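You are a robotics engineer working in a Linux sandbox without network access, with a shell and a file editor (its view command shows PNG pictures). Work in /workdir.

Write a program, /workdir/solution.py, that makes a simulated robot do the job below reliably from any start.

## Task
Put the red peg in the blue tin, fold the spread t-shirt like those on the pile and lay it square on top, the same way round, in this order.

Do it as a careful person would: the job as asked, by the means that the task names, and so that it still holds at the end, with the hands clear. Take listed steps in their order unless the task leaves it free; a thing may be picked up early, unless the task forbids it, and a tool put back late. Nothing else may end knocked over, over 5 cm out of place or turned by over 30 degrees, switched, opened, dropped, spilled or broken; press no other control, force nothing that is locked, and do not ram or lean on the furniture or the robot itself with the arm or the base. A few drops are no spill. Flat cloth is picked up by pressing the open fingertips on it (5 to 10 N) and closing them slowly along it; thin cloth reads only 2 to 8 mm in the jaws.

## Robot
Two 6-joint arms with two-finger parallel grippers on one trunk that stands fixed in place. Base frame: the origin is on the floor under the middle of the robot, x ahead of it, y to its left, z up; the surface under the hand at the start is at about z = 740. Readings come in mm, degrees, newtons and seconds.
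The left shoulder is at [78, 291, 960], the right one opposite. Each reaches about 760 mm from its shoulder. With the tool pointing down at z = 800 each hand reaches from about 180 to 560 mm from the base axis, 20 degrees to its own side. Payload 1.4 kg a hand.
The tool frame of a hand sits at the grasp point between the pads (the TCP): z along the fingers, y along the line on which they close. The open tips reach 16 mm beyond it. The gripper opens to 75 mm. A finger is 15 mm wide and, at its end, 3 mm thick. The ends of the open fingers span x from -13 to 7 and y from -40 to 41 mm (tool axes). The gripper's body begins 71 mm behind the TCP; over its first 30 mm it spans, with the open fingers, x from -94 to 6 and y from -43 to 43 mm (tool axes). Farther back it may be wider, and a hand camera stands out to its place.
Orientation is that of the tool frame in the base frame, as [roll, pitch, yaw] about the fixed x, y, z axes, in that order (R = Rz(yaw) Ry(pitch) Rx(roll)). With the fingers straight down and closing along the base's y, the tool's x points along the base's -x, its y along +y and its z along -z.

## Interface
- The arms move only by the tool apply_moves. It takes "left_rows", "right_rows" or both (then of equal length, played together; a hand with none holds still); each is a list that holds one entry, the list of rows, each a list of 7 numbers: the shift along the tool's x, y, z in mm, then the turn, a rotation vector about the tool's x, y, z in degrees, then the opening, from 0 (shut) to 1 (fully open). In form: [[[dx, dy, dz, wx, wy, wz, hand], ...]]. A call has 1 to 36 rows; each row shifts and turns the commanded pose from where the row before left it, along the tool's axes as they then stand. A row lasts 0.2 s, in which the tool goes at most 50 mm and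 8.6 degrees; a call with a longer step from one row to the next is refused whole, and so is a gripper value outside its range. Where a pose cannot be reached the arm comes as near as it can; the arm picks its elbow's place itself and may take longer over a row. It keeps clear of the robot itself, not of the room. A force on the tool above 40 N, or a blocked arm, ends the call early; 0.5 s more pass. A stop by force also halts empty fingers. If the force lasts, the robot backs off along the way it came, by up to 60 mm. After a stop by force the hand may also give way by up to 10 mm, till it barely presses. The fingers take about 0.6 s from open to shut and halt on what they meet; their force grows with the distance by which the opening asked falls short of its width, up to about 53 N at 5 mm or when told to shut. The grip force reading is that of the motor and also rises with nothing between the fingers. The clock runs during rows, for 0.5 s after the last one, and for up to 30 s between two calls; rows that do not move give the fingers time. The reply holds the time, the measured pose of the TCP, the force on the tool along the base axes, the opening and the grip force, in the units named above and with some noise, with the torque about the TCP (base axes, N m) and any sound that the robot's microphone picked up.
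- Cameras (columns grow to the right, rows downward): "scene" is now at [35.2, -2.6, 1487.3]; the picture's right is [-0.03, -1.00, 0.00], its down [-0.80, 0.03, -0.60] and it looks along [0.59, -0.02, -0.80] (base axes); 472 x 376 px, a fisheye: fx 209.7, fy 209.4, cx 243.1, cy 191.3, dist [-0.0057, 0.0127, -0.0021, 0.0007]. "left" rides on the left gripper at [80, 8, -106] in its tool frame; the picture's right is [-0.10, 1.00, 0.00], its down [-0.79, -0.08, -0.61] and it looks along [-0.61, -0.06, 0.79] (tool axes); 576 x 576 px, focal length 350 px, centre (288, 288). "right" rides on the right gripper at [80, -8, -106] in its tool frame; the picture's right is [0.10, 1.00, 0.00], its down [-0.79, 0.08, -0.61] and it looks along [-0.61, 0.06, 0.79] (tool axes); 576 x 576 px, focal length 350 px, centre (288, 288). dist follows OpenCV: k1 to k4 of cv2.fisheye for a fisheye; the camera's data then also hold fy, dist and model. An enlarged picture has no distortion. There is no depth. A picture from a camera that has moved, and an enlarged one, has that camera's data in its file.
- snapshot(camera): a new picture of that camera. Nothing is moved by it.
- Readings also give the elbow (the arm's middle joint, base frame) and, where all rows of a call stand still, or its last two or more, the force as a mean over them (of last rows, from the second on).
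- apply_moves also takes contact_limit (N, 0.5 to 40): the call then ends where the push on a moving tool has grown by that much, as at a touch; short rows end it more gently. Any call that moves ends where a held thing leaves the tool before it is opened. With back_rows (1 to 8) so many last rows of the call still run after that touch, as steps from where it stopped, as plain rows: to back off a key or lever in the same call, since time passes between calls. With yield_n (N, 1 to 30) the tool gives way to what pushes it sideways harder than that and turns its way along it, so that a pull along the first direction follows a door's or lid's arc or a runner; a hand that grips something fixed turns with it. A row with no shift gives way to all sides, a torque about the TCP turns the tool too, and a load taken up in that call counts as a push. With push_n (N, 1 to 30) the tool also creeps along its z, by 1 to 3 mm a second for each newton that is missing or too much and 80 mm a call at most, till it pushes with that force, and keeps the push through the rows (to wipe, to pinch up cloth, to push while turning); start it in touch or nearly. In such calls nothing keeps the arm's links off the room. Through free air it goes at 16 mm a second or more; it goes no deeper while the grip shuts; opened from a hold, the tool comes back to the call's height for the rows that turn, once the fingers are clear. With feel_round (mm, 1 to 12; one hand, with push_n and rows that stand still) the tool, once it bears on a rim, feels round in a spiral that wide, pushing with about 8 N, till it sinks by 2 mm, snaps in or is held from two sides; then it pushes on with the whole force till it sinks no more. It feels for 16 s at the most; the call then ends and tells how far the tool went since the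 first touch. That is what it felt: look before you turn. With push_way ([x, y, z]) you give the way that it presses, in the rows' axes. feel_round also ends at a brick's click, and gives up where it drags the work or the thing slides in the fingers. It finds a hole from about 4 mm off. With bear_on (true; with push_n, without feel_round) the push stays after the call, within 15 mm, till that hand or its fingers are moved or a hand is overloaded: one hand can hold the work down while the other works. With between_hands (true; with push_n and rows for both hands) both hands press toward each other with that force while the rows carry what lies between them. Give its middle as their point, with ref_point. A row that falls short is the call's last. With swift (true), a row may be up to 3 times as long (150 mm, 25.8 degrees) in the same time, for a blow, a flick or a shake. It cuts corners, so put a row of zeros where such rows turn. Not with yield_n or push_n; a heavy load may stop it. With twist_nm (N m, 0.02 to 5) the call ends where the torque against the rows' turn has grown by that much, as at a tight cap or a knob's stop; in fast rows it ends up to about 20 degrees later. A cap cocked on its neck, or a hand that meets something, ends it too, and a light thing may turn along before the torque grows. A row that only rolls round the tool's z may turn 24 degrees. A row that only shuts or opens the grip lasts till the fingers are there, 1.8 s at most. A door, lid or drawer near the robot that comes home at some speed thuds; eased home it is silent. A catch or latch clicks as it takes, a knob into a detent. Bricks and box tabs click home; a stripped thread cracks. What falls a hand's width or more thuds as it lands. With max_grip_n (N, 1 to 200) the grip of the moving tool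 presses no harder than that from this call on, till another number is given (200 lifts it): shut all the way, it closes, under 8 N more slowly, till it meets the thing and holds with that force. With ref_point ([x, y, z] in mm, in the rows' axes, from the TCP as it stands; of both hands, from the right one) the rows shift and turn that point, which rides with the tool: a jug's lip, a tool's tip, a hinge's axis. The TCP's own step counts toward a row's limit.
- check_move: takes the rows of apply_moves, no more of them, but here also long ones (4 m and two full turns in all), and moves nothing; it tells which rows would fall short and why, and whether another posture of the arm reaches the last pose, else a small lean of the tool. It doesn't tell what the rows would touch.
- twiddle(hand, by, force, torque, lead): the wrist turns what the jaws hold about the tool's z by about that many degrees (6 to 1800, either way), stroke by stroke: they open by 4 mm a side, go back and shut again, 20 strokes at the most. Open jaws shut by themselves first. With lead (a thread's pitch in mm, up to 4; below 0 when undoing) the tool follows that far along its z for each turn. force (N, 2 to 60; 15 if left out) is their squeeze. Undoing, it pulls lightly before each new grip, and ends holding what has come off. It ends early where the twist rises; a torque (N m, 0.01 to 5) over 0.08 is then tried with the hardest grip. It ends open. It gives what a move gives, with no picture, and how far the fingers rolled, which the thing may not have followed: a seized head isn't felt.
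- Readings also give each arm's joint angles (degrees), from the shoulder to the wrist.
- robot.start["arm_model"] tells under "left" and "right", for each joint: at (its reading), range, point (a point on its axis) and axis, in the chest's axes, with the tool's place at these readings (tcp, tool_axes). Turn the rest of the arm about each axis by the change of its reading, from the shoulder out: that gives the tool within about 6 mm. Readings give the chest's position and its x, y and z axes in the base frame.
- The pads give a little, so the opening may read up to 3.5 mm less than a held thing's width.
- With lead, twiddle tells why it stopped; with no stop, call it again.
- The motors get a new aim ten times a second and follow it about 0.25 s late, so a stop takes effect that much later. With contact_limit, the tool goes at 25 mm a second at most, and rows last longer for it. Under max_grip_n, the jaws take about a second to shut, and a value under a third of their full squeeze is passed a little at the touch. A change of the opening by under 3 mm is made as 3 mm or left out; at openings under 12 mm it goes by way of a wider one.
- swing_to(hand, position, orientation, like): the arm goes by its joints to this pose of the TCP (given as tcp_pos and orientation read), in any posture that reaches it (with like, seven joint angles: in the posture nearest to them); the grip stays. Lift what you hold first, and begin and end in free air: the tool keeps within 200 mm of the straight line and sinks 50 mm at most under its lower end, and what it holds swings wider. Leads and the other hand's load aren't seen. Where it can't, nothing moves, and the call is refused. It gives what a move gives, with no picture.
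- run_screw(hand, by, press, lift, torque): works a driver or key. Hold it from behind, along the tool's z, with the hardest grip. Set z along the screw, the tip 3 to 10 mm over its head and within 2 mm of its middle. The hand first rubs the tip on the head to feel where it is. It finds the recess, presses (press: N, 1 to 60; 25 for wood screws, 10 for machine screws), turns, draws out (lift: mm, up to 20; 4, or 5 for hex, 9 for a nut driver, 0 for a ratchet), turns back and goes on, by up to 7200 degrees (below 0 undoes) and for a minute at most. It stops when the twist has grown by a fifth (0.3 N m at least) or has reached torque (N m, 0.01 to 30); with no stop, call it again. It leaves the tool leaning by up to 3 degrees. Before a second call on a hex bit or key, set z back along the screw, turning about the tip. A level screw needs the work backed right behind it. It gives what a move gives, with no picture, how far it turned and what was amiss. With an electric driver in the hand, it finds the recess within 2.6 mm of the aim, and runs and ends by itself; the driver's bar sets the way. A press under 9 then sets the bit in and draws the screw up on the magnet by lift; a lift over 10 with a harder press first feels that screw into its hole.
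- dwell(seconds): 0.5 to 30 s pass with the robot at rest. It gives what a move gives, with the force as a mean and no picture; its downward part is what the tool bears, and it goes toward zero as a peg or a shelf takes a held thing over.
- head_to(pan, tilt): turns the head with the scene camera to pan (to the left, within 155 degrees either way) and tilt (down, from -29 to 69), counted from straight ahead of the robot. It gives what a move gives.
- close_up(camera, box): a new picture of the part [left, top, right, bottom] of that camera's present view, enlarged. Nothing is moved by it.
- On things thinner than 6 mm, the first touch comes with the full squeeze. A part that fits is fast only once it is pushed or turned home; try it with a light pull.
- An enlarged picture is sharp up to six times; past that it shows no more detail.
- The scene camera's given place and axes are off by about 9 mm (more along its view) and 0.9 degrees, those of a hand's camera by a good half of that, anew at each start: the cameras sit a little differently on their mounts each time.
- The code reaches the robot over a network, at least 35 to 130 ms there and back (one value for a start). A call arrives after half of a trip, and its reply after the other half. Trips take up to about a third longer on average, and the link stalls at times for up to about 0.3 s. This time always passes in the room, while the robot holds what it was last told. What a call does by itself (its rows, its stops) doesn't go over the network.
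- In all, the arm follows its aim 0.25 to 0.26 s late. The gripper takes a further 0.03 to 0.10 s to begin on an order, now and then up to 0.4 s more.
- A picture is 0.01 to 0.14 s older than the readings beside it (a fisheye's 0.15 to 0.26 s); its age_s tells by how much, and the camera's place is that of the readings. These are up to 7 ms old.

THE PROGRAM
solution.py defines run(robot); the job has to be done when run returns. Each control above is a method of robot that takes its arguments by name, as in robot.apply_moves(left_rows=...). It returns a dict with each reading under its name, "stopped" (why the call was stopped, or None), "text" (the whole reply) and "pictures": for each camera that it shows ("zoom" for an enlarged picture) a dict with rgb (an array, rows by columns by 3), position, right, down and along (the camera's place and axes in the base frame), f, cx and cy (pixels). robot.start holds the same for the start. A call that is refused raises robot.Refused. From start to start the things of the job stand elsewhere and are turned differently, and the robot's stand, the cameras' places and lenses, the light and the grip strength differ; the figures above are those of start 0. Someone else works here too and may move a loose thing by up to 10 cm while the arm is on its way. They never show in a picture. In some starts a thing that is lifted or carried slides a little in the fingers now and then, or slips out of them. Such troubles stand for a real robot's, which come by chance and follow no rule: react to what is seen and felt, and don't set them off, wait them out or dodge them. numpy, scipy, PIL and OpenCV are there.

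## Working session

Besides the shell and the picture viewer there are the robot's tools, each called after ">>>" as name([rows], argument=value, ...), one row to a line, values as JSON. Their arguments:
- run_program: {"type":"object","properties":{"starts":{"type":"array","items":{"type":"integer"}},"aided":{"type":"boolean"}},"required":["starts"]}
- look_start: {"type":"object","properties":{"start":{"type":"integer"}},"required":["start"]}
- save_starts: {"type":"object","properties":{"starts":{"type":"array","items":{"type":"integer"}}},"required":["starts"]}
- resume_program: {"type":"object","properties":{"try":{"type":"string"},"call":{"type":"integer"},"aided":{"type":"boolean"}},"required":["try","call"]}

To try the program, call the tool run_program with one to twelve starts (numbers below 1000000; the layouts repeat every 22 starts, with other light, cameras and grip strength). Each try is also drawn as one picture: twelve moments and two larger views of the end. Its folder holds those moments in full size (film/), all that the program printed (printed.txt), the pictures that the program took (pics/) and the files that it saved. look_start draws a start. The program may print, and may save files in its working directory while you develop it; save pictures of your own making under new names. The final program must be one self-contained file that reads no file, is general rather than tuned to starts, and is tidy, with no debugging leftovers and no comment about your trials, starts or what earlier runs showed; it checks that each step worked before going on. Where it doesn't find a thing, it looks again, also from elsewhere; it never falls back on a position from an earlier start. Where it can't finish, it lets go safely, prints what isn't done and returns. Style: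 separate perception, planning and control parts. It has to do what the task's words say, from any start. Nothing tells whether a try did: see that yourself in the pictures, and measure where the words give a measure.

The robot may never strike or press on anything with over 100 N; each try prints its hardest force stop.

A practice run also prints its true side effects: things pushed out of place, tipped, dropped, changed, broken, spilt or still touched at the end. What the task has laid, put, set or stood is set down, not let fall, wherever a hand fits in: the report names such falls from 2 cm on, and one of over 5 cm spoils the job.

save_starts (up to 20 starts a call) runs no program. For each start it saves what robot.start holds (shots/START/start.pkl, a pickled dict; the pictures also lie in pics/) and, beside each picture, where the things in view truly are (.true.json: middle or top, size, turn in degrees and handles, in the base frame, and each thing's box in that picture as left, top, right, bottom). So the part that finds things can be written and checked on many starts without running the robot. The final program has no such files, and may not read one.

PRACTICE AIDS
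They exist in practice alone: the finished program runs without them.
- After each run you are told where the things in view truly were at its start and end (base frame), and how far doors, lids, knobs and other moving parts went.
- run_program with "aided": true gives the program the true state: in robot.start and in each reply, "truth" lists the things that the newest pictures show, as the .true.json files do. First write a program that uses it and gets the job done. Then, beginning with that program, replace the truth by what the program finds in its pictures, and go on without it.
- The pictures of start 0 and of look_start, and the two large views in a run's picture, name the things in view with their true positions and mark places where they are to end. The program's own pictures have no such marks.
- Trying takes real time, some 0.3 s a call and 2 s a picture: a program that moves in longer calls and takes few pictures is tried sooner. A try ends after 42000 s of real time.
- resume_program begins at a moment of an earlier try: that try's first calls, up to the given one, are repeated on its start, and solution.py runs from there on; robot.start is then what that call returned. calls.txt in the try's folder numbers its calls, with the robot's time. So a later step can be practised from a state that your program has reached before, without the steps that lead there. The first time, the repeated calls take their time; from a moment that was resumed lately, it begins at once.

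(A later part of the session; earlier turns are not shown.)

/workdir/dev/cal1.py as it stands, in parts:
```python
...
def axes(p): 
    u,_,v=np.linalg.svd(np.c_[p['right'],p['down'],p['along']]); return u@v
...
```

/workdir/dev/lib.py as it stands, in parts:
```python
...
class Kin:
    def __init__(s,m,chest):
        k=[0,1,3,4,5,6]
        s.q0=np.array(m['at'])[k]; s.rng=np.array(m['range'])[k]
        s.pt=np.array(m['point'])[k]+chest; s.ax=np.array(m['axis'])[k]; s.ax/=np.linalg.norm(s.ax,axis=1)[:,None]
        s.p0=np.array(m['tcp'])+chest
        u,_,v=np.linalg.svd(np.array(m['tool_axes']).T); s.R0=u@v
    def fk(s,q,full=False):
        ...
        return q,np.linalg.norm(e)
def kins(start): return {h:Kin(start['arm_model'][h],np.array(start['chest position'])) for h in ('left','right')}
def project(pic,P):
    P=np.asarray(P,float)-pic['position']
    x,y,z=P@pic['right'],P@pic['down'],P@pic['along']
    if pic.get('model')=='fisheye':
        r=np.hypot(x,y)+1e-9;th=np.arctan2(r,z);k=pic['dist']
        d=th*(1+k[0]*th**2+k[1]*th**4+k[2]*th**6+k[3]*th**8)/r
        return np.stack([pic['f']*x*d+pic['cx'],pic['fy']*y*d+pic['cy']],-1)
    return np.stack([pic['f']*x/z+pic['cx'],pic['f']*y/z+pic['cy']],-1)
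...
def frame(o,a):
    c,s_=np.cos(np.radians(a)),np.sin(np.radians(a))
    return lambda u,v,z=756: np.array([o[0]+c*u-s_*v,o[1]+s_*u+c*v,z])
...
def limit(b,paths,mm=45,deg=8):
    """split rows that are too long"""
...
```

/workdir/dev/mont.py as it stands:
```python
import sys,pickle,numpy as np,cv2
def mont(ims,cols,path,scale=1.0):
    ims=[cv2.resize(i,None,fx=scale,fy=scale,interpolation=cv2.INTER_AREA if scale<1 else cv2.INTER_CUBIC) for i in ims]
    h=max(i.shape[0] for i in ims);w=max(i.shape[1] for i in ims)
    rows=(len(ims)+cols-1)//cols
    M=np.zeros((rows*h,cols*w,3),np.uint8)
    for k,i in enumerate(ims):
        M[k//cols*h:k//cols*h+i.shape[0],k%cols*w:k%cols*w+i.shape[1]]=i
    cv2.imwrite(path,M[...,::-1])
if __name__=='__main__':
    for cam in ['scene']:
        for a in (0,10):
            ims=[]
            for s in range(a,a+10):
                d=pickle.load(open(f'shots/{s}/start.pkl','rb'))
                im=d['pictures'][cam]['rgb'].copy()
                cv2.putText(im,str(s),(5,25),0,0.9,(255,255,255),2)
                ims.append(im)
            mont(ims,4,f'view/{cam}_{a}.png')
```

View /workdir/view/m.png

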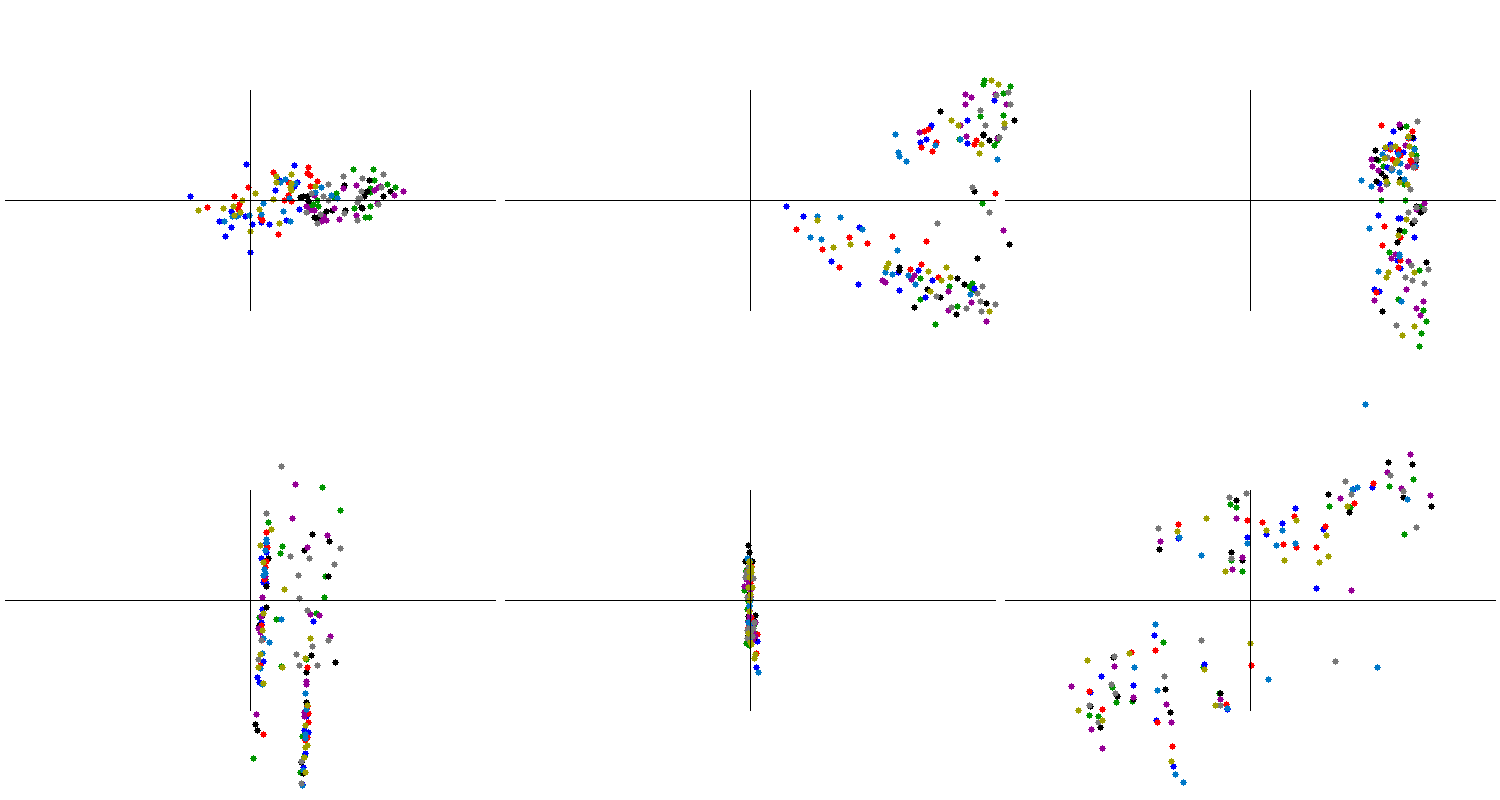

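```bash
cd /workdir; head -12 runs/006_start88/calls.txt | cut -c1-200; python3 - <<'E'
import sys; sys.path.insert(0,'dev')
from lib import *
import json
np.set_printoptions(precision=2)
for s in range(20):
    st=pickle.load(open(f'shots/{s}/start.pkl','rb'));row=[]
    T={t['name']:t for t in json.load(open(f'shots/{s}/pics/000_scene.true.json'))['things']}
    pic=st['pictures']['scene']
    def col(P,r=1):
        u,v=project(pic,P).round().astype(int);return np.median(pic['rgb'][v-r:v+r+1,u-r:u+r+1].reshape(-1,3),0).astype(int)
    c=T['yellow t-shirt']['centre']
    print(s,'table',col([c[0]+330,c[1]+100,740]),'cloth',col([c[0]-170,c[1]+90,742]),'tin',col(T['blue tin']['centre']) if 'blue tin' in T else '',st['head pan, tilt'],np.array(st['left_tcp_pos']).round(),np.array(st['right_tcp_pos']).round())
E
```

```text
1 1.2 s head_to
2 4.7 s apply_moves
3 5.9 s apply_moves
4 7.7 s apply_moves
5 9.8 s apply_moves
6 9.8 s close_up
7 12.0 s apply_moves
8 12.1 s close_up
9 13.2 s apply_moves
10 16.4 s apply_moves
11 16.4 s close_up
0 table [151  96 132] cloth [255 236 121] tin [ 70  87 125] [-1.8, 53.5] [291. 167. 989.] [ 250. -106. 1013.]
1 table [169 114 158] cloth [217 158  46] tin [46 38 34] [11.5, 68.8] [260.  77. 991.] [ 359. -162.  951.]
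2 table [157 105 138] cloth [202 145  39] tin [86 73 62] [-10.3, 68.8] [292. 160. 988.] [ 314. -107.  951.]
3 table [138  94 129] cloth [158 116  32] tin [ 48  86 138] [23.4, 66.5] [337. 207. 982.] [ 312. -113.  980.]
4 table [152 105 147] cloth [233 232 138] tin [64 54 47] [0.1, 68.8] [321.  84. 952.] [ 335. -207.  950.]
5 table [179 122 159] cloth [246 238 145] tin [ 69 114 174] [-32.6, 68.8] [ 309.  130. 1003.] [ 339. -200.  950.]
6 table [181 125 160] cloth [248 216  96] tin [ 69 108 162] [-9.6, 62.6] [238. 490. 993.] [322. -76. 951.]
7 table [154 101 135] cloth [162 110  27] tin [ 53  81 125] [-10.0, 46.1] [314. 109. 989.] [ 308. -125. 1006.]
8 table [151  99 134] cloth [245 185  57] tin [97 91 92] [-22.9, 43.3] [358. 168. 952.] [ 349. -182.  951.]
9 table [100  77  78] cloth [247 247 191] tin [ 73 108 161] [-0.6, 68.8] [304. 254. 950.] [265. -58. 983.]
10 table [149 102 140] cloth [228 226 135] tin [ 92 108 137] [-29.8, 64.9] [298. 153. 995.] [ 355. -169.  951.]
11 table [215 147 193] cloth [254 254 219] tin [95 77 67] [-8.1, 68.8] [270.  39. 978.] [ 316. -236. 1005.]
12 table [162 109 145] cloth [210 152  40] tin [ 66 108 163] [-16.3, 68.8] [316. 102. 981.] [ 307. -125.  997.]
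13 table [157 107 149] cloth [245 240 137] tin [131 117 108] [-35.5, 67.4] [342. 200. 976.] [ 351. -178.  951.]
14 table [171 110 152] cloth [255 230 112] tin [59 49 45] [-11.1, 68.8] [310. 121. 950.] [ 344. -190.  951.]
15 table [186 122 160] cloth [254 254 159] tin [98 81 71] [13.7, 66.9] [314. 121. 950.] [ 371. -226.  950.]
16 table [147  96 130] cloth [233 176  63] tin [98 83 74] [-6.7, 50.1] [311. 117. 987.] [ 348. -185.  951.]
17 table [145  94 130] cloth [234 212 109] tin [110  95  85] [-9.4, 52.2] [268.  60. 951.] [ 288. -167. 1000.]
18 table [190 131 181] cloth [255 255 169] tin [ 79 122 193] [0.1, 68.8] [ 303.  138. 1012.] [316. -98. 951.]
19 table [167 115 149] cloth [230 181  61] tin [ 77 104 151] [-8.8, 68.8] [317.  97. 952.] [ 346. -189.  951.]
```

```bash
mkdir -p /workdir/dev/src; cd /workdir/dev/src
cat > 10_base.py <<'E'
"""Put the red peg in the blue tin, fold the t-shirt and lay it on the pile.

Lengths are in mm and angles in degrees, in the base frame. A hand's pose is the
place of its fingertips and the orientation of its tool frame.
"""
from collections import namedtuple

import cv2
import numpy as np
from scipy.ndimage import gaussian_filter1d
from scipy.optimize import least_squares
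from scipy.spatial import cKDTree
from scipy.spatial.transform import Rotation

HANDS = ("left", "right")
TABLE_Z = 740.0
CLOTH_Z = TABLE_Z + 2.5
FULL_OPENING = 75.0
FINGERTIPS = np.array([3.0, 0.0, 16.0])     # in the tool frame
UP = np.array([0.0, 0.0, 1.0])

Pose = namedtuple("Pose", "tip axes")       # one pose, or a path of stacked poses


class Trouble(Exception):
    """A step cannot be carried out."""


# ======================================================================
# Geometry and kinematics
# ======================================================================

def turn(vector):
    """Rotation matrices of rotation vectors given in degrees."""
    vector = np.asarray(vector, float)
    flat = Rotation.from_rotvec(vector.reshape(-1, 3), degrees=True).as_matrix()
    return flat.reshape(vector.shape + (3,))


def turn_vector(matrix):
    return Rotation.from_matrix(matrix).as_rotvec(degrees=True)


def apply(matrix, vector):
    return np.einsum("...ij,...j->...i", matrix, vector)


def inverse(matrix):
    return np.swapaxes(matrix, -1, -2)


def dot(a, b):
    return np.sum(a * b, -1)


def norm(vector):
    return np.linalg.norm(vector, axis=-1)


def unit(vector):
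    return vector / np.maximum(norm(vector), 1e-9)[..., None]


def wrap(angle):
    return (angle + 180) % 360 - 180


def heading_of(vector):
    return np.degrees(np.arctan2(vector[..., 1], vector[..., 0]))


def toward(heading):
    """Level unit vectors of these headings."""
    angle = np.radians(heading)
    return np.stack([np.cos(angle), np.sin(angle), 0 * angle], -1)


def at_height(points, z):
    points = np.asarray(points, float)[..., :2]
    return np.concatenate([points, np.broadcast_to(z, points.shape[:-1])[..., None]], -1)


def nearest_rotation(matrix):
    left, _, right = np.linalg.svd(matrix)
    return left @ right


def hand_axes(yaw, pitch=0.0, roll=0.0):
    """Fingers down, closing across the heading yaw, then leaned.

    Pitch swings the fingers toward that heading and keeps both tips level;
    roll swings them to the left of it.
    """
    yaw, pitch, roll = (np.asarray(a, float)[..., None] for a in (yaw, pitch, roll))
    return (turn(yaw * UP) @ turn(roll * [1, 0, 0]) @ turn(pitch * [0, -1, 0])
            @ np.diag([-1.0, 1.0, -1.0]))


def resample(points, step):
    """Evenly spaced rows along a polyline; the first three columns give its length."""
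    points = np.asarray(points, float)
    along = np.r_[0, np.cumsum(norm(np.diff(points[:, :3], axis=0)))]
    marks = np.linspace(0, along[-1], int(np.ceil(along[-1] / step)) + 1)
    return np.stack([np.interp(marks, along, column) for column in points.T], 1)


class Frame(namedtuple("Frame", "origin heading")):
    """A level frame: u runs along the heading and v to the left of it."""

    def point(self, u, v, z=CLOTH_Z):
        u, v = np.asarray(u, float)[..., None], np.asarray(v, float)[..., None]
        flat = (np.asarray(self.origin)[..., :2] + u * toward(self.heading)[..., :2]
                + v * toward(self.heading + 90)[..., :2])
        return at_height(flat, z)

    def local(self, points):
        offset = np.asarray(points)[..., :2] - np.asarray(self.origin)[:2]
        return np.stack([offset @ toward(self.heading + a)[:2] for a in (0, 90)], -1)

    def moved(self, u=0.0, v=0.0, by=0.0):
        return Frame(self.point(u, v)[..., :2], self.heading + by)


class Arm:
    """Kinematics of one arm, and how its true joints differ from their readings."""

    USED = [0, 1, 3, 4, 5, 6]       # the readings of the joints that exist
    STRAIGHTEST_ELBOW = 36.0
    LINK_KG = (1.3, 1.0, 0.45, 1.0)

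    def __init__(self, start, hand):
        model, chest = start["arm_model"][hand], np.array(start["chest position"])
        self.home = np.array(model["at"])[self.USED]
        self.limits = np.array(model["range"])[self.USED]
        self.limits[2, 0] = self.STRAIGHTEST_ELBOW
        self.pivots = np.array(model["point"])[self.USED] + chest
        self.hinges = unit(np.array(model["axis"])[self.USED])
        self.axes = nearest_rotation(np.array(model["tool_axes"]).T)
        self.tip = np.array(model["tcp"]) + chest + self.axes @ FINGERTIPS
        self.wrist = self.pivots[5] + self.hinges[5] * dot(
            self.pivots[4] - self.pivots[5], self.hinges[5])
        self.offset = np.zeros(6)       # true angle less reading, without load
        self.sag = np.zeros(6)          # the same for each N m of load

    def chain(self, joints):
        """The hand's pose, and the pivot and axis of every joint."""
        rotation, shift = np.eye(3), np.zeros(joints.shape[:-1] + (3,))
        pivots, hinges = [], []
        for i, (pivot, hinge) in enumerate(zip(self.pivots, self.hinges)):
            pivots.append(apply(rotation, pivot) + shift)
            hinges.append(apply(rotation, hinge) + 0 * shift)
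            rotation = rotation @ turn((joints[..., i, None] - self.home[i]) * hinge)
            shift = pivots[-1] - apply(rotation, pivot)
        pose = Pose(apply(rotation, self.tip) + shift, rotation @ self.axes)
        return pose, np.stack(pivots, -2), np.stack(hinges, -2)

    def pose(self, joints):
        return self.chain(joints)[0]

    def solve(self, pose):
        """Elbow-up joint angles for a pose, and their least distance from a limit."""
        base, shoulder, elbow, knuckle = self.pivots[:4]
        whole = pose.axes @ self.axes.T
        wrist = pose.tip + apply(whole, self.wrist - self.tip)
        pointing = apply(whole, self.hinges[5])
        heading, home_heading = heading_of(wrist - base), heading_of(self.wrist - base)

        def planar(vector, facing=home_heading):
            return vector[..., 2] + 1j * dot(vector, toward(facing))

        upper, fore, last = (planar(b - a) for a, b in (
            (shoulder, elbow), (elbow, knuckle), (knuckle, self.wrist)))
        last_turn = np.angle(planar(pointing, heading) / planar(self.hinges[5]))
        span = (planar(wrist - base, heading) - last * np.exp(1j * last_turn)
                - planar(shoulder - base))
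        cosine = (abs(span) ** 2 - abs(upper) ** 2 - abs(fore) ** 2) / (2 * abs(upper * fore))
        bent = abs(fore) * np.exp(1j * np.arccos(np.clip(cosine, -1, 1)))
        upper_now = span / (abs(upper) + bent)
        turns = np.degrees(np.stack(np.broadcast_arrays(
            0, np.angle(upper_now / upper), np.angle(upper_now * bent / fore), last_turn), -1))
        across = toward(home_heading + 90)
        swivel = wrap(heading - home_heading)
        rest = inverse(turn(swivel[..., None] * UP) @ turn(turns[..., 3:] * across)) @ whole
        fifth, sixth = self.hinges[4:]
        side = np.cross(fifth, sixth)
        leaned = apply(rest, sixth)
        lean = np.degrees(np.arctan2(leaned @ side, leaned @ sixth))
        rolled = apply(inverse(turn(lean[..., None] * fifth)) @ rest, fifth)
        roll = np.degrees(np.arctan2(rolled @ np.cross(sixth, fifth), rolled @ fifth))
        joints = wrap(self.home + np.concatenate([
            swivel[..., None] * np.sign(self.hinges[0, 2]),
            np.diff(turns, axis=-1) * np.sign(self.hinges[1:4] @ across),
            lean[..., None], roll[..., None]], -1))
        margin = np.minimum(joints - self.limits[:, 0], self.limits[:, 1] - joints).min(-1)
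        return joints, margin - 100 * np.maximum(abs(cosine) - 1, 0)

    def loads(self, joints):
        """Roughly the torque of the arm's own weight about each joint, in N m."""
        pose, pivots, hinges = self.chain(joints)
        places = ((pivots[..., 1, :] + pivots[..., 2, :]) / 2,
                  (pivots[..., 2, :] + pivots[..., 3, :]) / 2,
                  pivots[..., 4, :], pivots[..., 5, :] + 40 * pose.axes[..., 2])
        torque = 0
        for place, kg, last in zip(places, self.LINK_KG, (1, 2, 3, 5)):
            lever = place[..., None, :] - pivots
            torque = torque + dot(np.cross(lever, -9.81e-3 * kg * UP), hinges) * (np.arange(6) <= last)
        return torque

    def error(self, joints):
        """True joint angles less their readings."""
        return self.offset + self.sag * self.loads(joints)

    def bearing(self, points):
        """Heading from the arm's base to these points."""
        return heading_of(np.asarray(points)[..., :2] - self.pivots[0, :2])

E
cat > /tmp/a.py <<'E'
import pickle,time
exec(open('/workdir/dev/src/10_base.py').read())
np.set_printoptions(precision=2,suppress=True)
for s in (0,5):
  st=pickle.load(open(f'/workdir/shots/{s}/start.pkl','rb'))
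  for h in HANDS:
    a=Arm(st,h);rng=np.random.default_rng(0)
    q=np.c_[rng.uniform(-60,80,5000),rng.uniform(0,70,5000),rng.uniform(40,120,5000),rng.uniform(-60,85,5000),rng.uniform(30,150,5000),rng.uniform(-110,110,5000)]
    P=a.pose(q);t=time.time();q2,m=a.solve(P);print(time.time()-t)
    P2=a.pose(q2)
    print(h,np.percentile(abs(q2-q),95,0),np.percentile(norm(P2.tip-P.tip),[50,95,99]),a.loads(a.home),a.solve(a.pose(a.home)))
print(hand_axes(0),hand_axes(0,20)[:,2],hand_axes(0,0,20)[:,2],hand_axes(90,20)[:,2])
E
python3 /tmp/a.py
```

```text
0.005831003189086914
left [0.01 0.02 0.03 0.01 0.01 0.01] [0.05 0.08 0.09] [ 0.    6.    5.    0.18 -0.01 -0.  ] (array([26.18,  7.14, 94.86, 77.81, 90.45, 25.73]), np.float64(10.189999999999998))
0.005240917205810547
right [0.01 0.01 0.01 0.01 0.01 0.02] [0.05 0.08 0.09] [ 0.    5.97  4.97  0.18  0.01 -0.  ] (array([39.3 ,  7.18, 89.47, 83.26, 89.32, 38.79]), np.float64(4.740000000000066))
0.005049467086791992
left [0. 0. 0. 0. 0. 0.] [0.01 0.01 0.01] [ 0.    7.03  4.97  0.18 -0.    0.  ] (array([30.23, 14.86, 82.52, 82.49, 90.35, 29.98]), np.float64(5.509999999999991))
0.006978034973144531
right [0.   0.   0.   0.01 0.   0.01] [0.02 0.03 0.04] [0.   7.03 4.98 0.17 0.01 0.  ] (array([16.98, 14.8 , 94.59, 70.61, 89.43, 16.53]), np.float64(17.390000000000043))
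[[-1.  0.  0.]
 [ 0.  1.  0.]
 [ 0.  0. -1.]] [ 0.34  0.   -0.94] [ 0.    0.34 -0.94] [ 0.    0.34 -0.94]
```

```bash
cd /workdir; python3 - <<'E'
import sys; sys.path.insert(0,'dev')
from lib import *
from mont import mont
ims=[]
for s,y in ((11,-239),(17,-239),(9,-39),(3,-139)):
    pic=pickle.load(open(f'shots/{s}/start.pkl','rb'))['pictures']['scene'];im=cv2.resize(pic['rgb'],None,fx=2,fy=2,interpolation=cv2.INTER_CUBIC)
    for yy,c in ((y+564,(0,255,0)),(y+664,(255,255,0)),(y-616,(0,255,0)),(y-716,(255,255,0))):
        for z in (0,740,1000):
            uv=project(pic,[[x,yy,z] for x in range(0,1000,50)])*2;cv2.polylines(im,[uv.astype('i4')],False,c,1)
    ims.append(im)
mont(ims,2,'view/m.png',.85)
E
```

```text
(no output)
```

View /workdir/view/m.png

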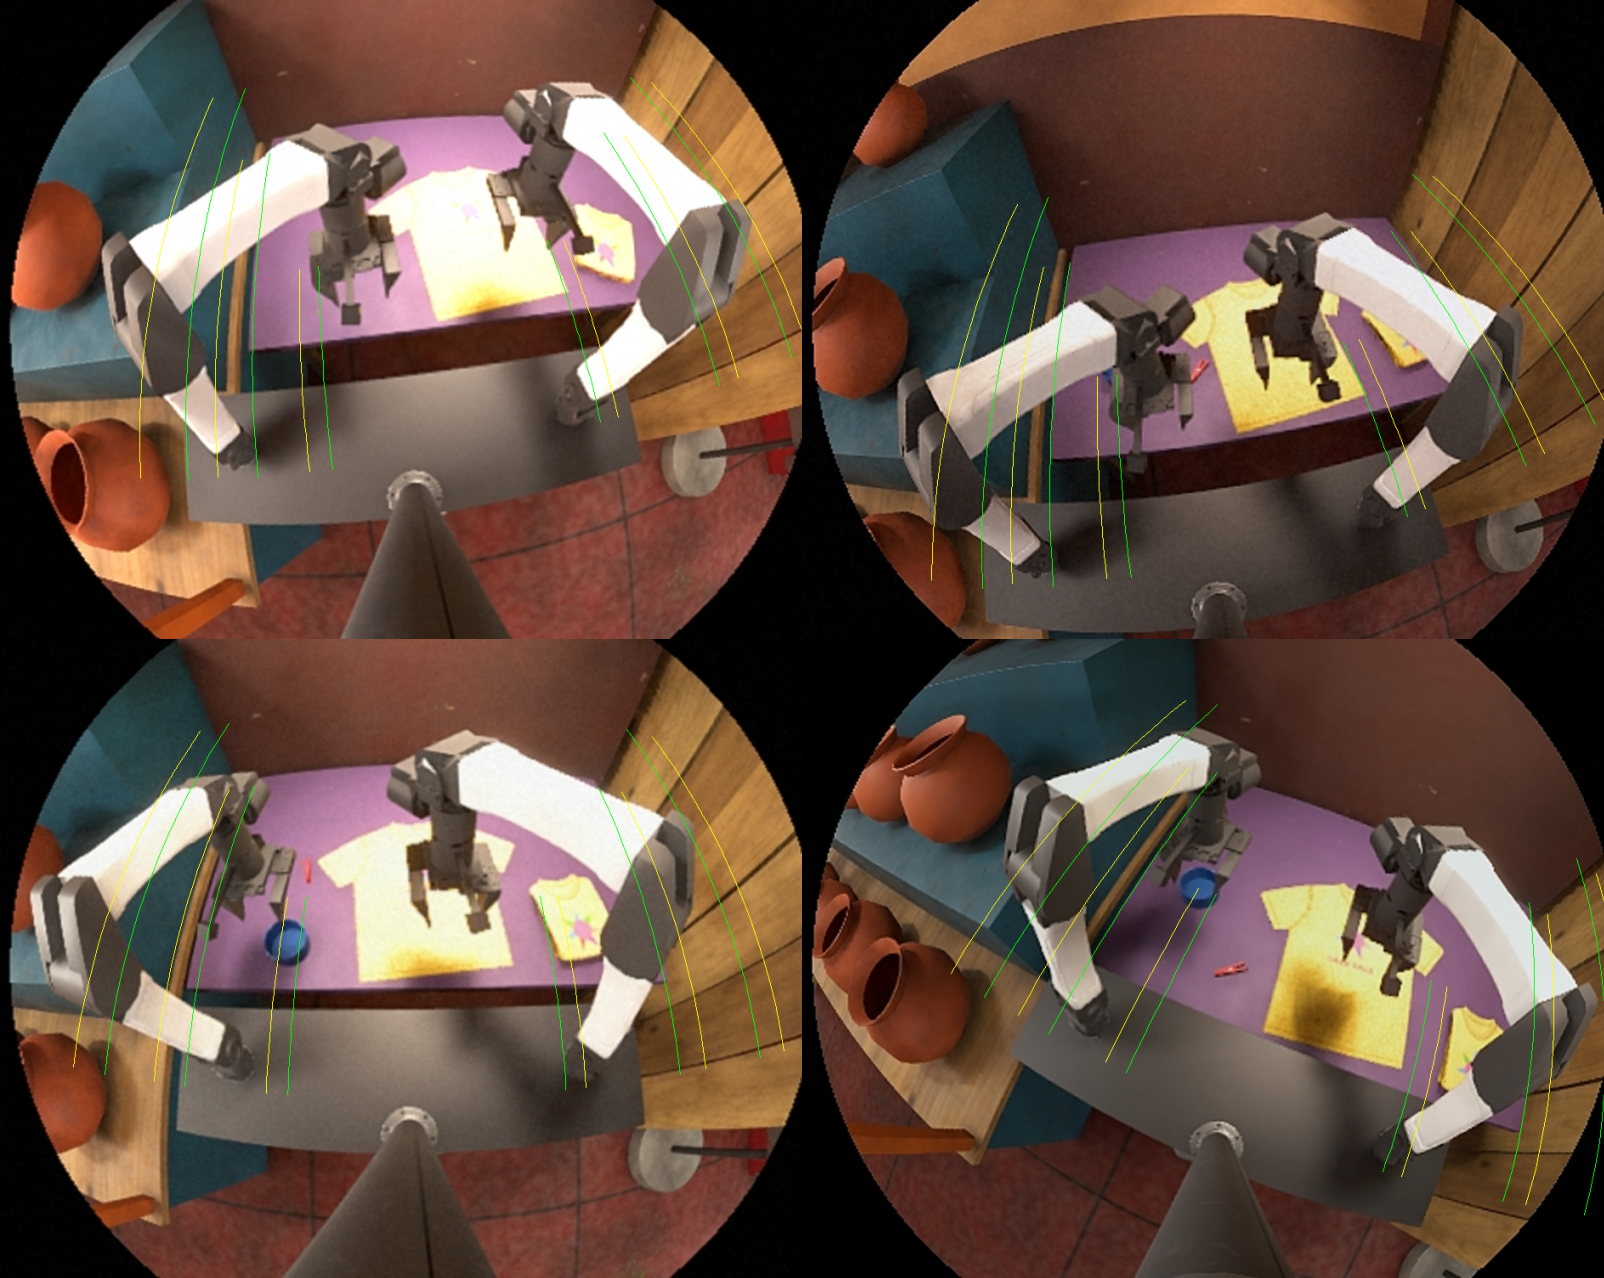

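```bash
cd /workdir; grep -hE "^ +\[" runs/*/printed.txt | cut -c1-420 | sort | uniq -c | sort -rn | head -8; python3 - <<'E'
import pickle
print(pickle.load(open('/workdir/shots/0/start.pkl','rb'))['text'][:1500])
E
grep -hE "gap=.* [A-Za-z]{3,} " runs/*/printed.txt | sed 's/.*gf=//' | sort | uniq | head
```

```text
      1      ['right hand out of reach, approached as far as the arm can: row 4 (row 4: the arm is stretched; short by 6.0 mm and 2.0 degrees)']
      1      ['right hand out of reach, approached as far as the arm can: row 1 (row 1: the arm would meet the other arm; short by 16.0 mm and 0.0 degrees)']
      1      ['right hand out of reach, approached as far as the arm can: row 1 (row 1: the arm would meet the other arm; short by 14.0 mm and 0.0 degrees)']
      1      ['right hand out of reach, approached as far as the arm can: row 1 (row 1: the arm is stretched; short by 14.0 mm and 6.0 degrees)']
      1      ['left hand out of reach, approached as far as the arm can: row 13 (row 13: the arm would meet the other arm; short by 23.0 mm and 0.0 degrees)', 'right hand out of reach, approached as far as the arm can: row 13 (row 13: the arm would meet the other arm; short by 23.0 mm and 3.0 degrees)']
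      1      ['left hand out of reach, approached as far as the arm can: row 11 (row 11: the arm would meet the other arm; short by 8.0 mm and 0.0 degrees)']
      1      ['left hand out of reach, approached as far as the arm can: row 10 (row 10: the arm would meet the other arm; short by 30.0 mm and 0.0 degrees)', 'right hand out of reach, approached as far as the arm can: row 10 (row 10: the arm would meet the other arm; short by 22.0 mm and 4.0 degrees)']
      1      ["stopped in row 8 (right hand): the force on the tool changed by as much as was asked; the commanded pose now lies on the row's line, as far along as the tool got"]
clock: 0.0
left_tcp_pos: [290.9, 166.7, 988.9]
left_orientation: [179.7, 0.4, 179.5]
left_contact_force: [0.6, 0.9, -0.2]
left_moment: [0.01, -0.03, 0.04]
left_finger_gap: 75.1
left_grip_force: 0.0
left_joint angles: [26.2, 7.1, 0.0, 94.9, 77.8, 90.5, 25.7]
left_elbow: [106.9, 277.0, 1222.0]
right_tcp_pos: [249.7, -106.5, 1013.2]
right_orientation: [179.4, -0.4, -179.5]
right_contact_force: [-0.1, 0.0, 0.4]
right_moment: [0.04, -0.01, -0.04]
right_finger_gap: 75.1
right_grip_force: 0.0
right_joint angles: [39.3, 7.2, 0.0, 89.5, 83.3, 89.3, 38.8]
right_elbow: [101.0, -266.1, 1221.9]
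chest position: [0.1, 0.2, 959.9]
chest axes: [[1.0, 0.0, 0.0], [0.0, 1.0, 0.0], [0.0, 0.0, 1.0]]
head pan, tilt: [-1.8, 53.5]
0.1 stopped in row 8 (right hand): the force on the tool changed by as much as was asked; the commanded pose now lies on the row's line, as far along as the tool got
```

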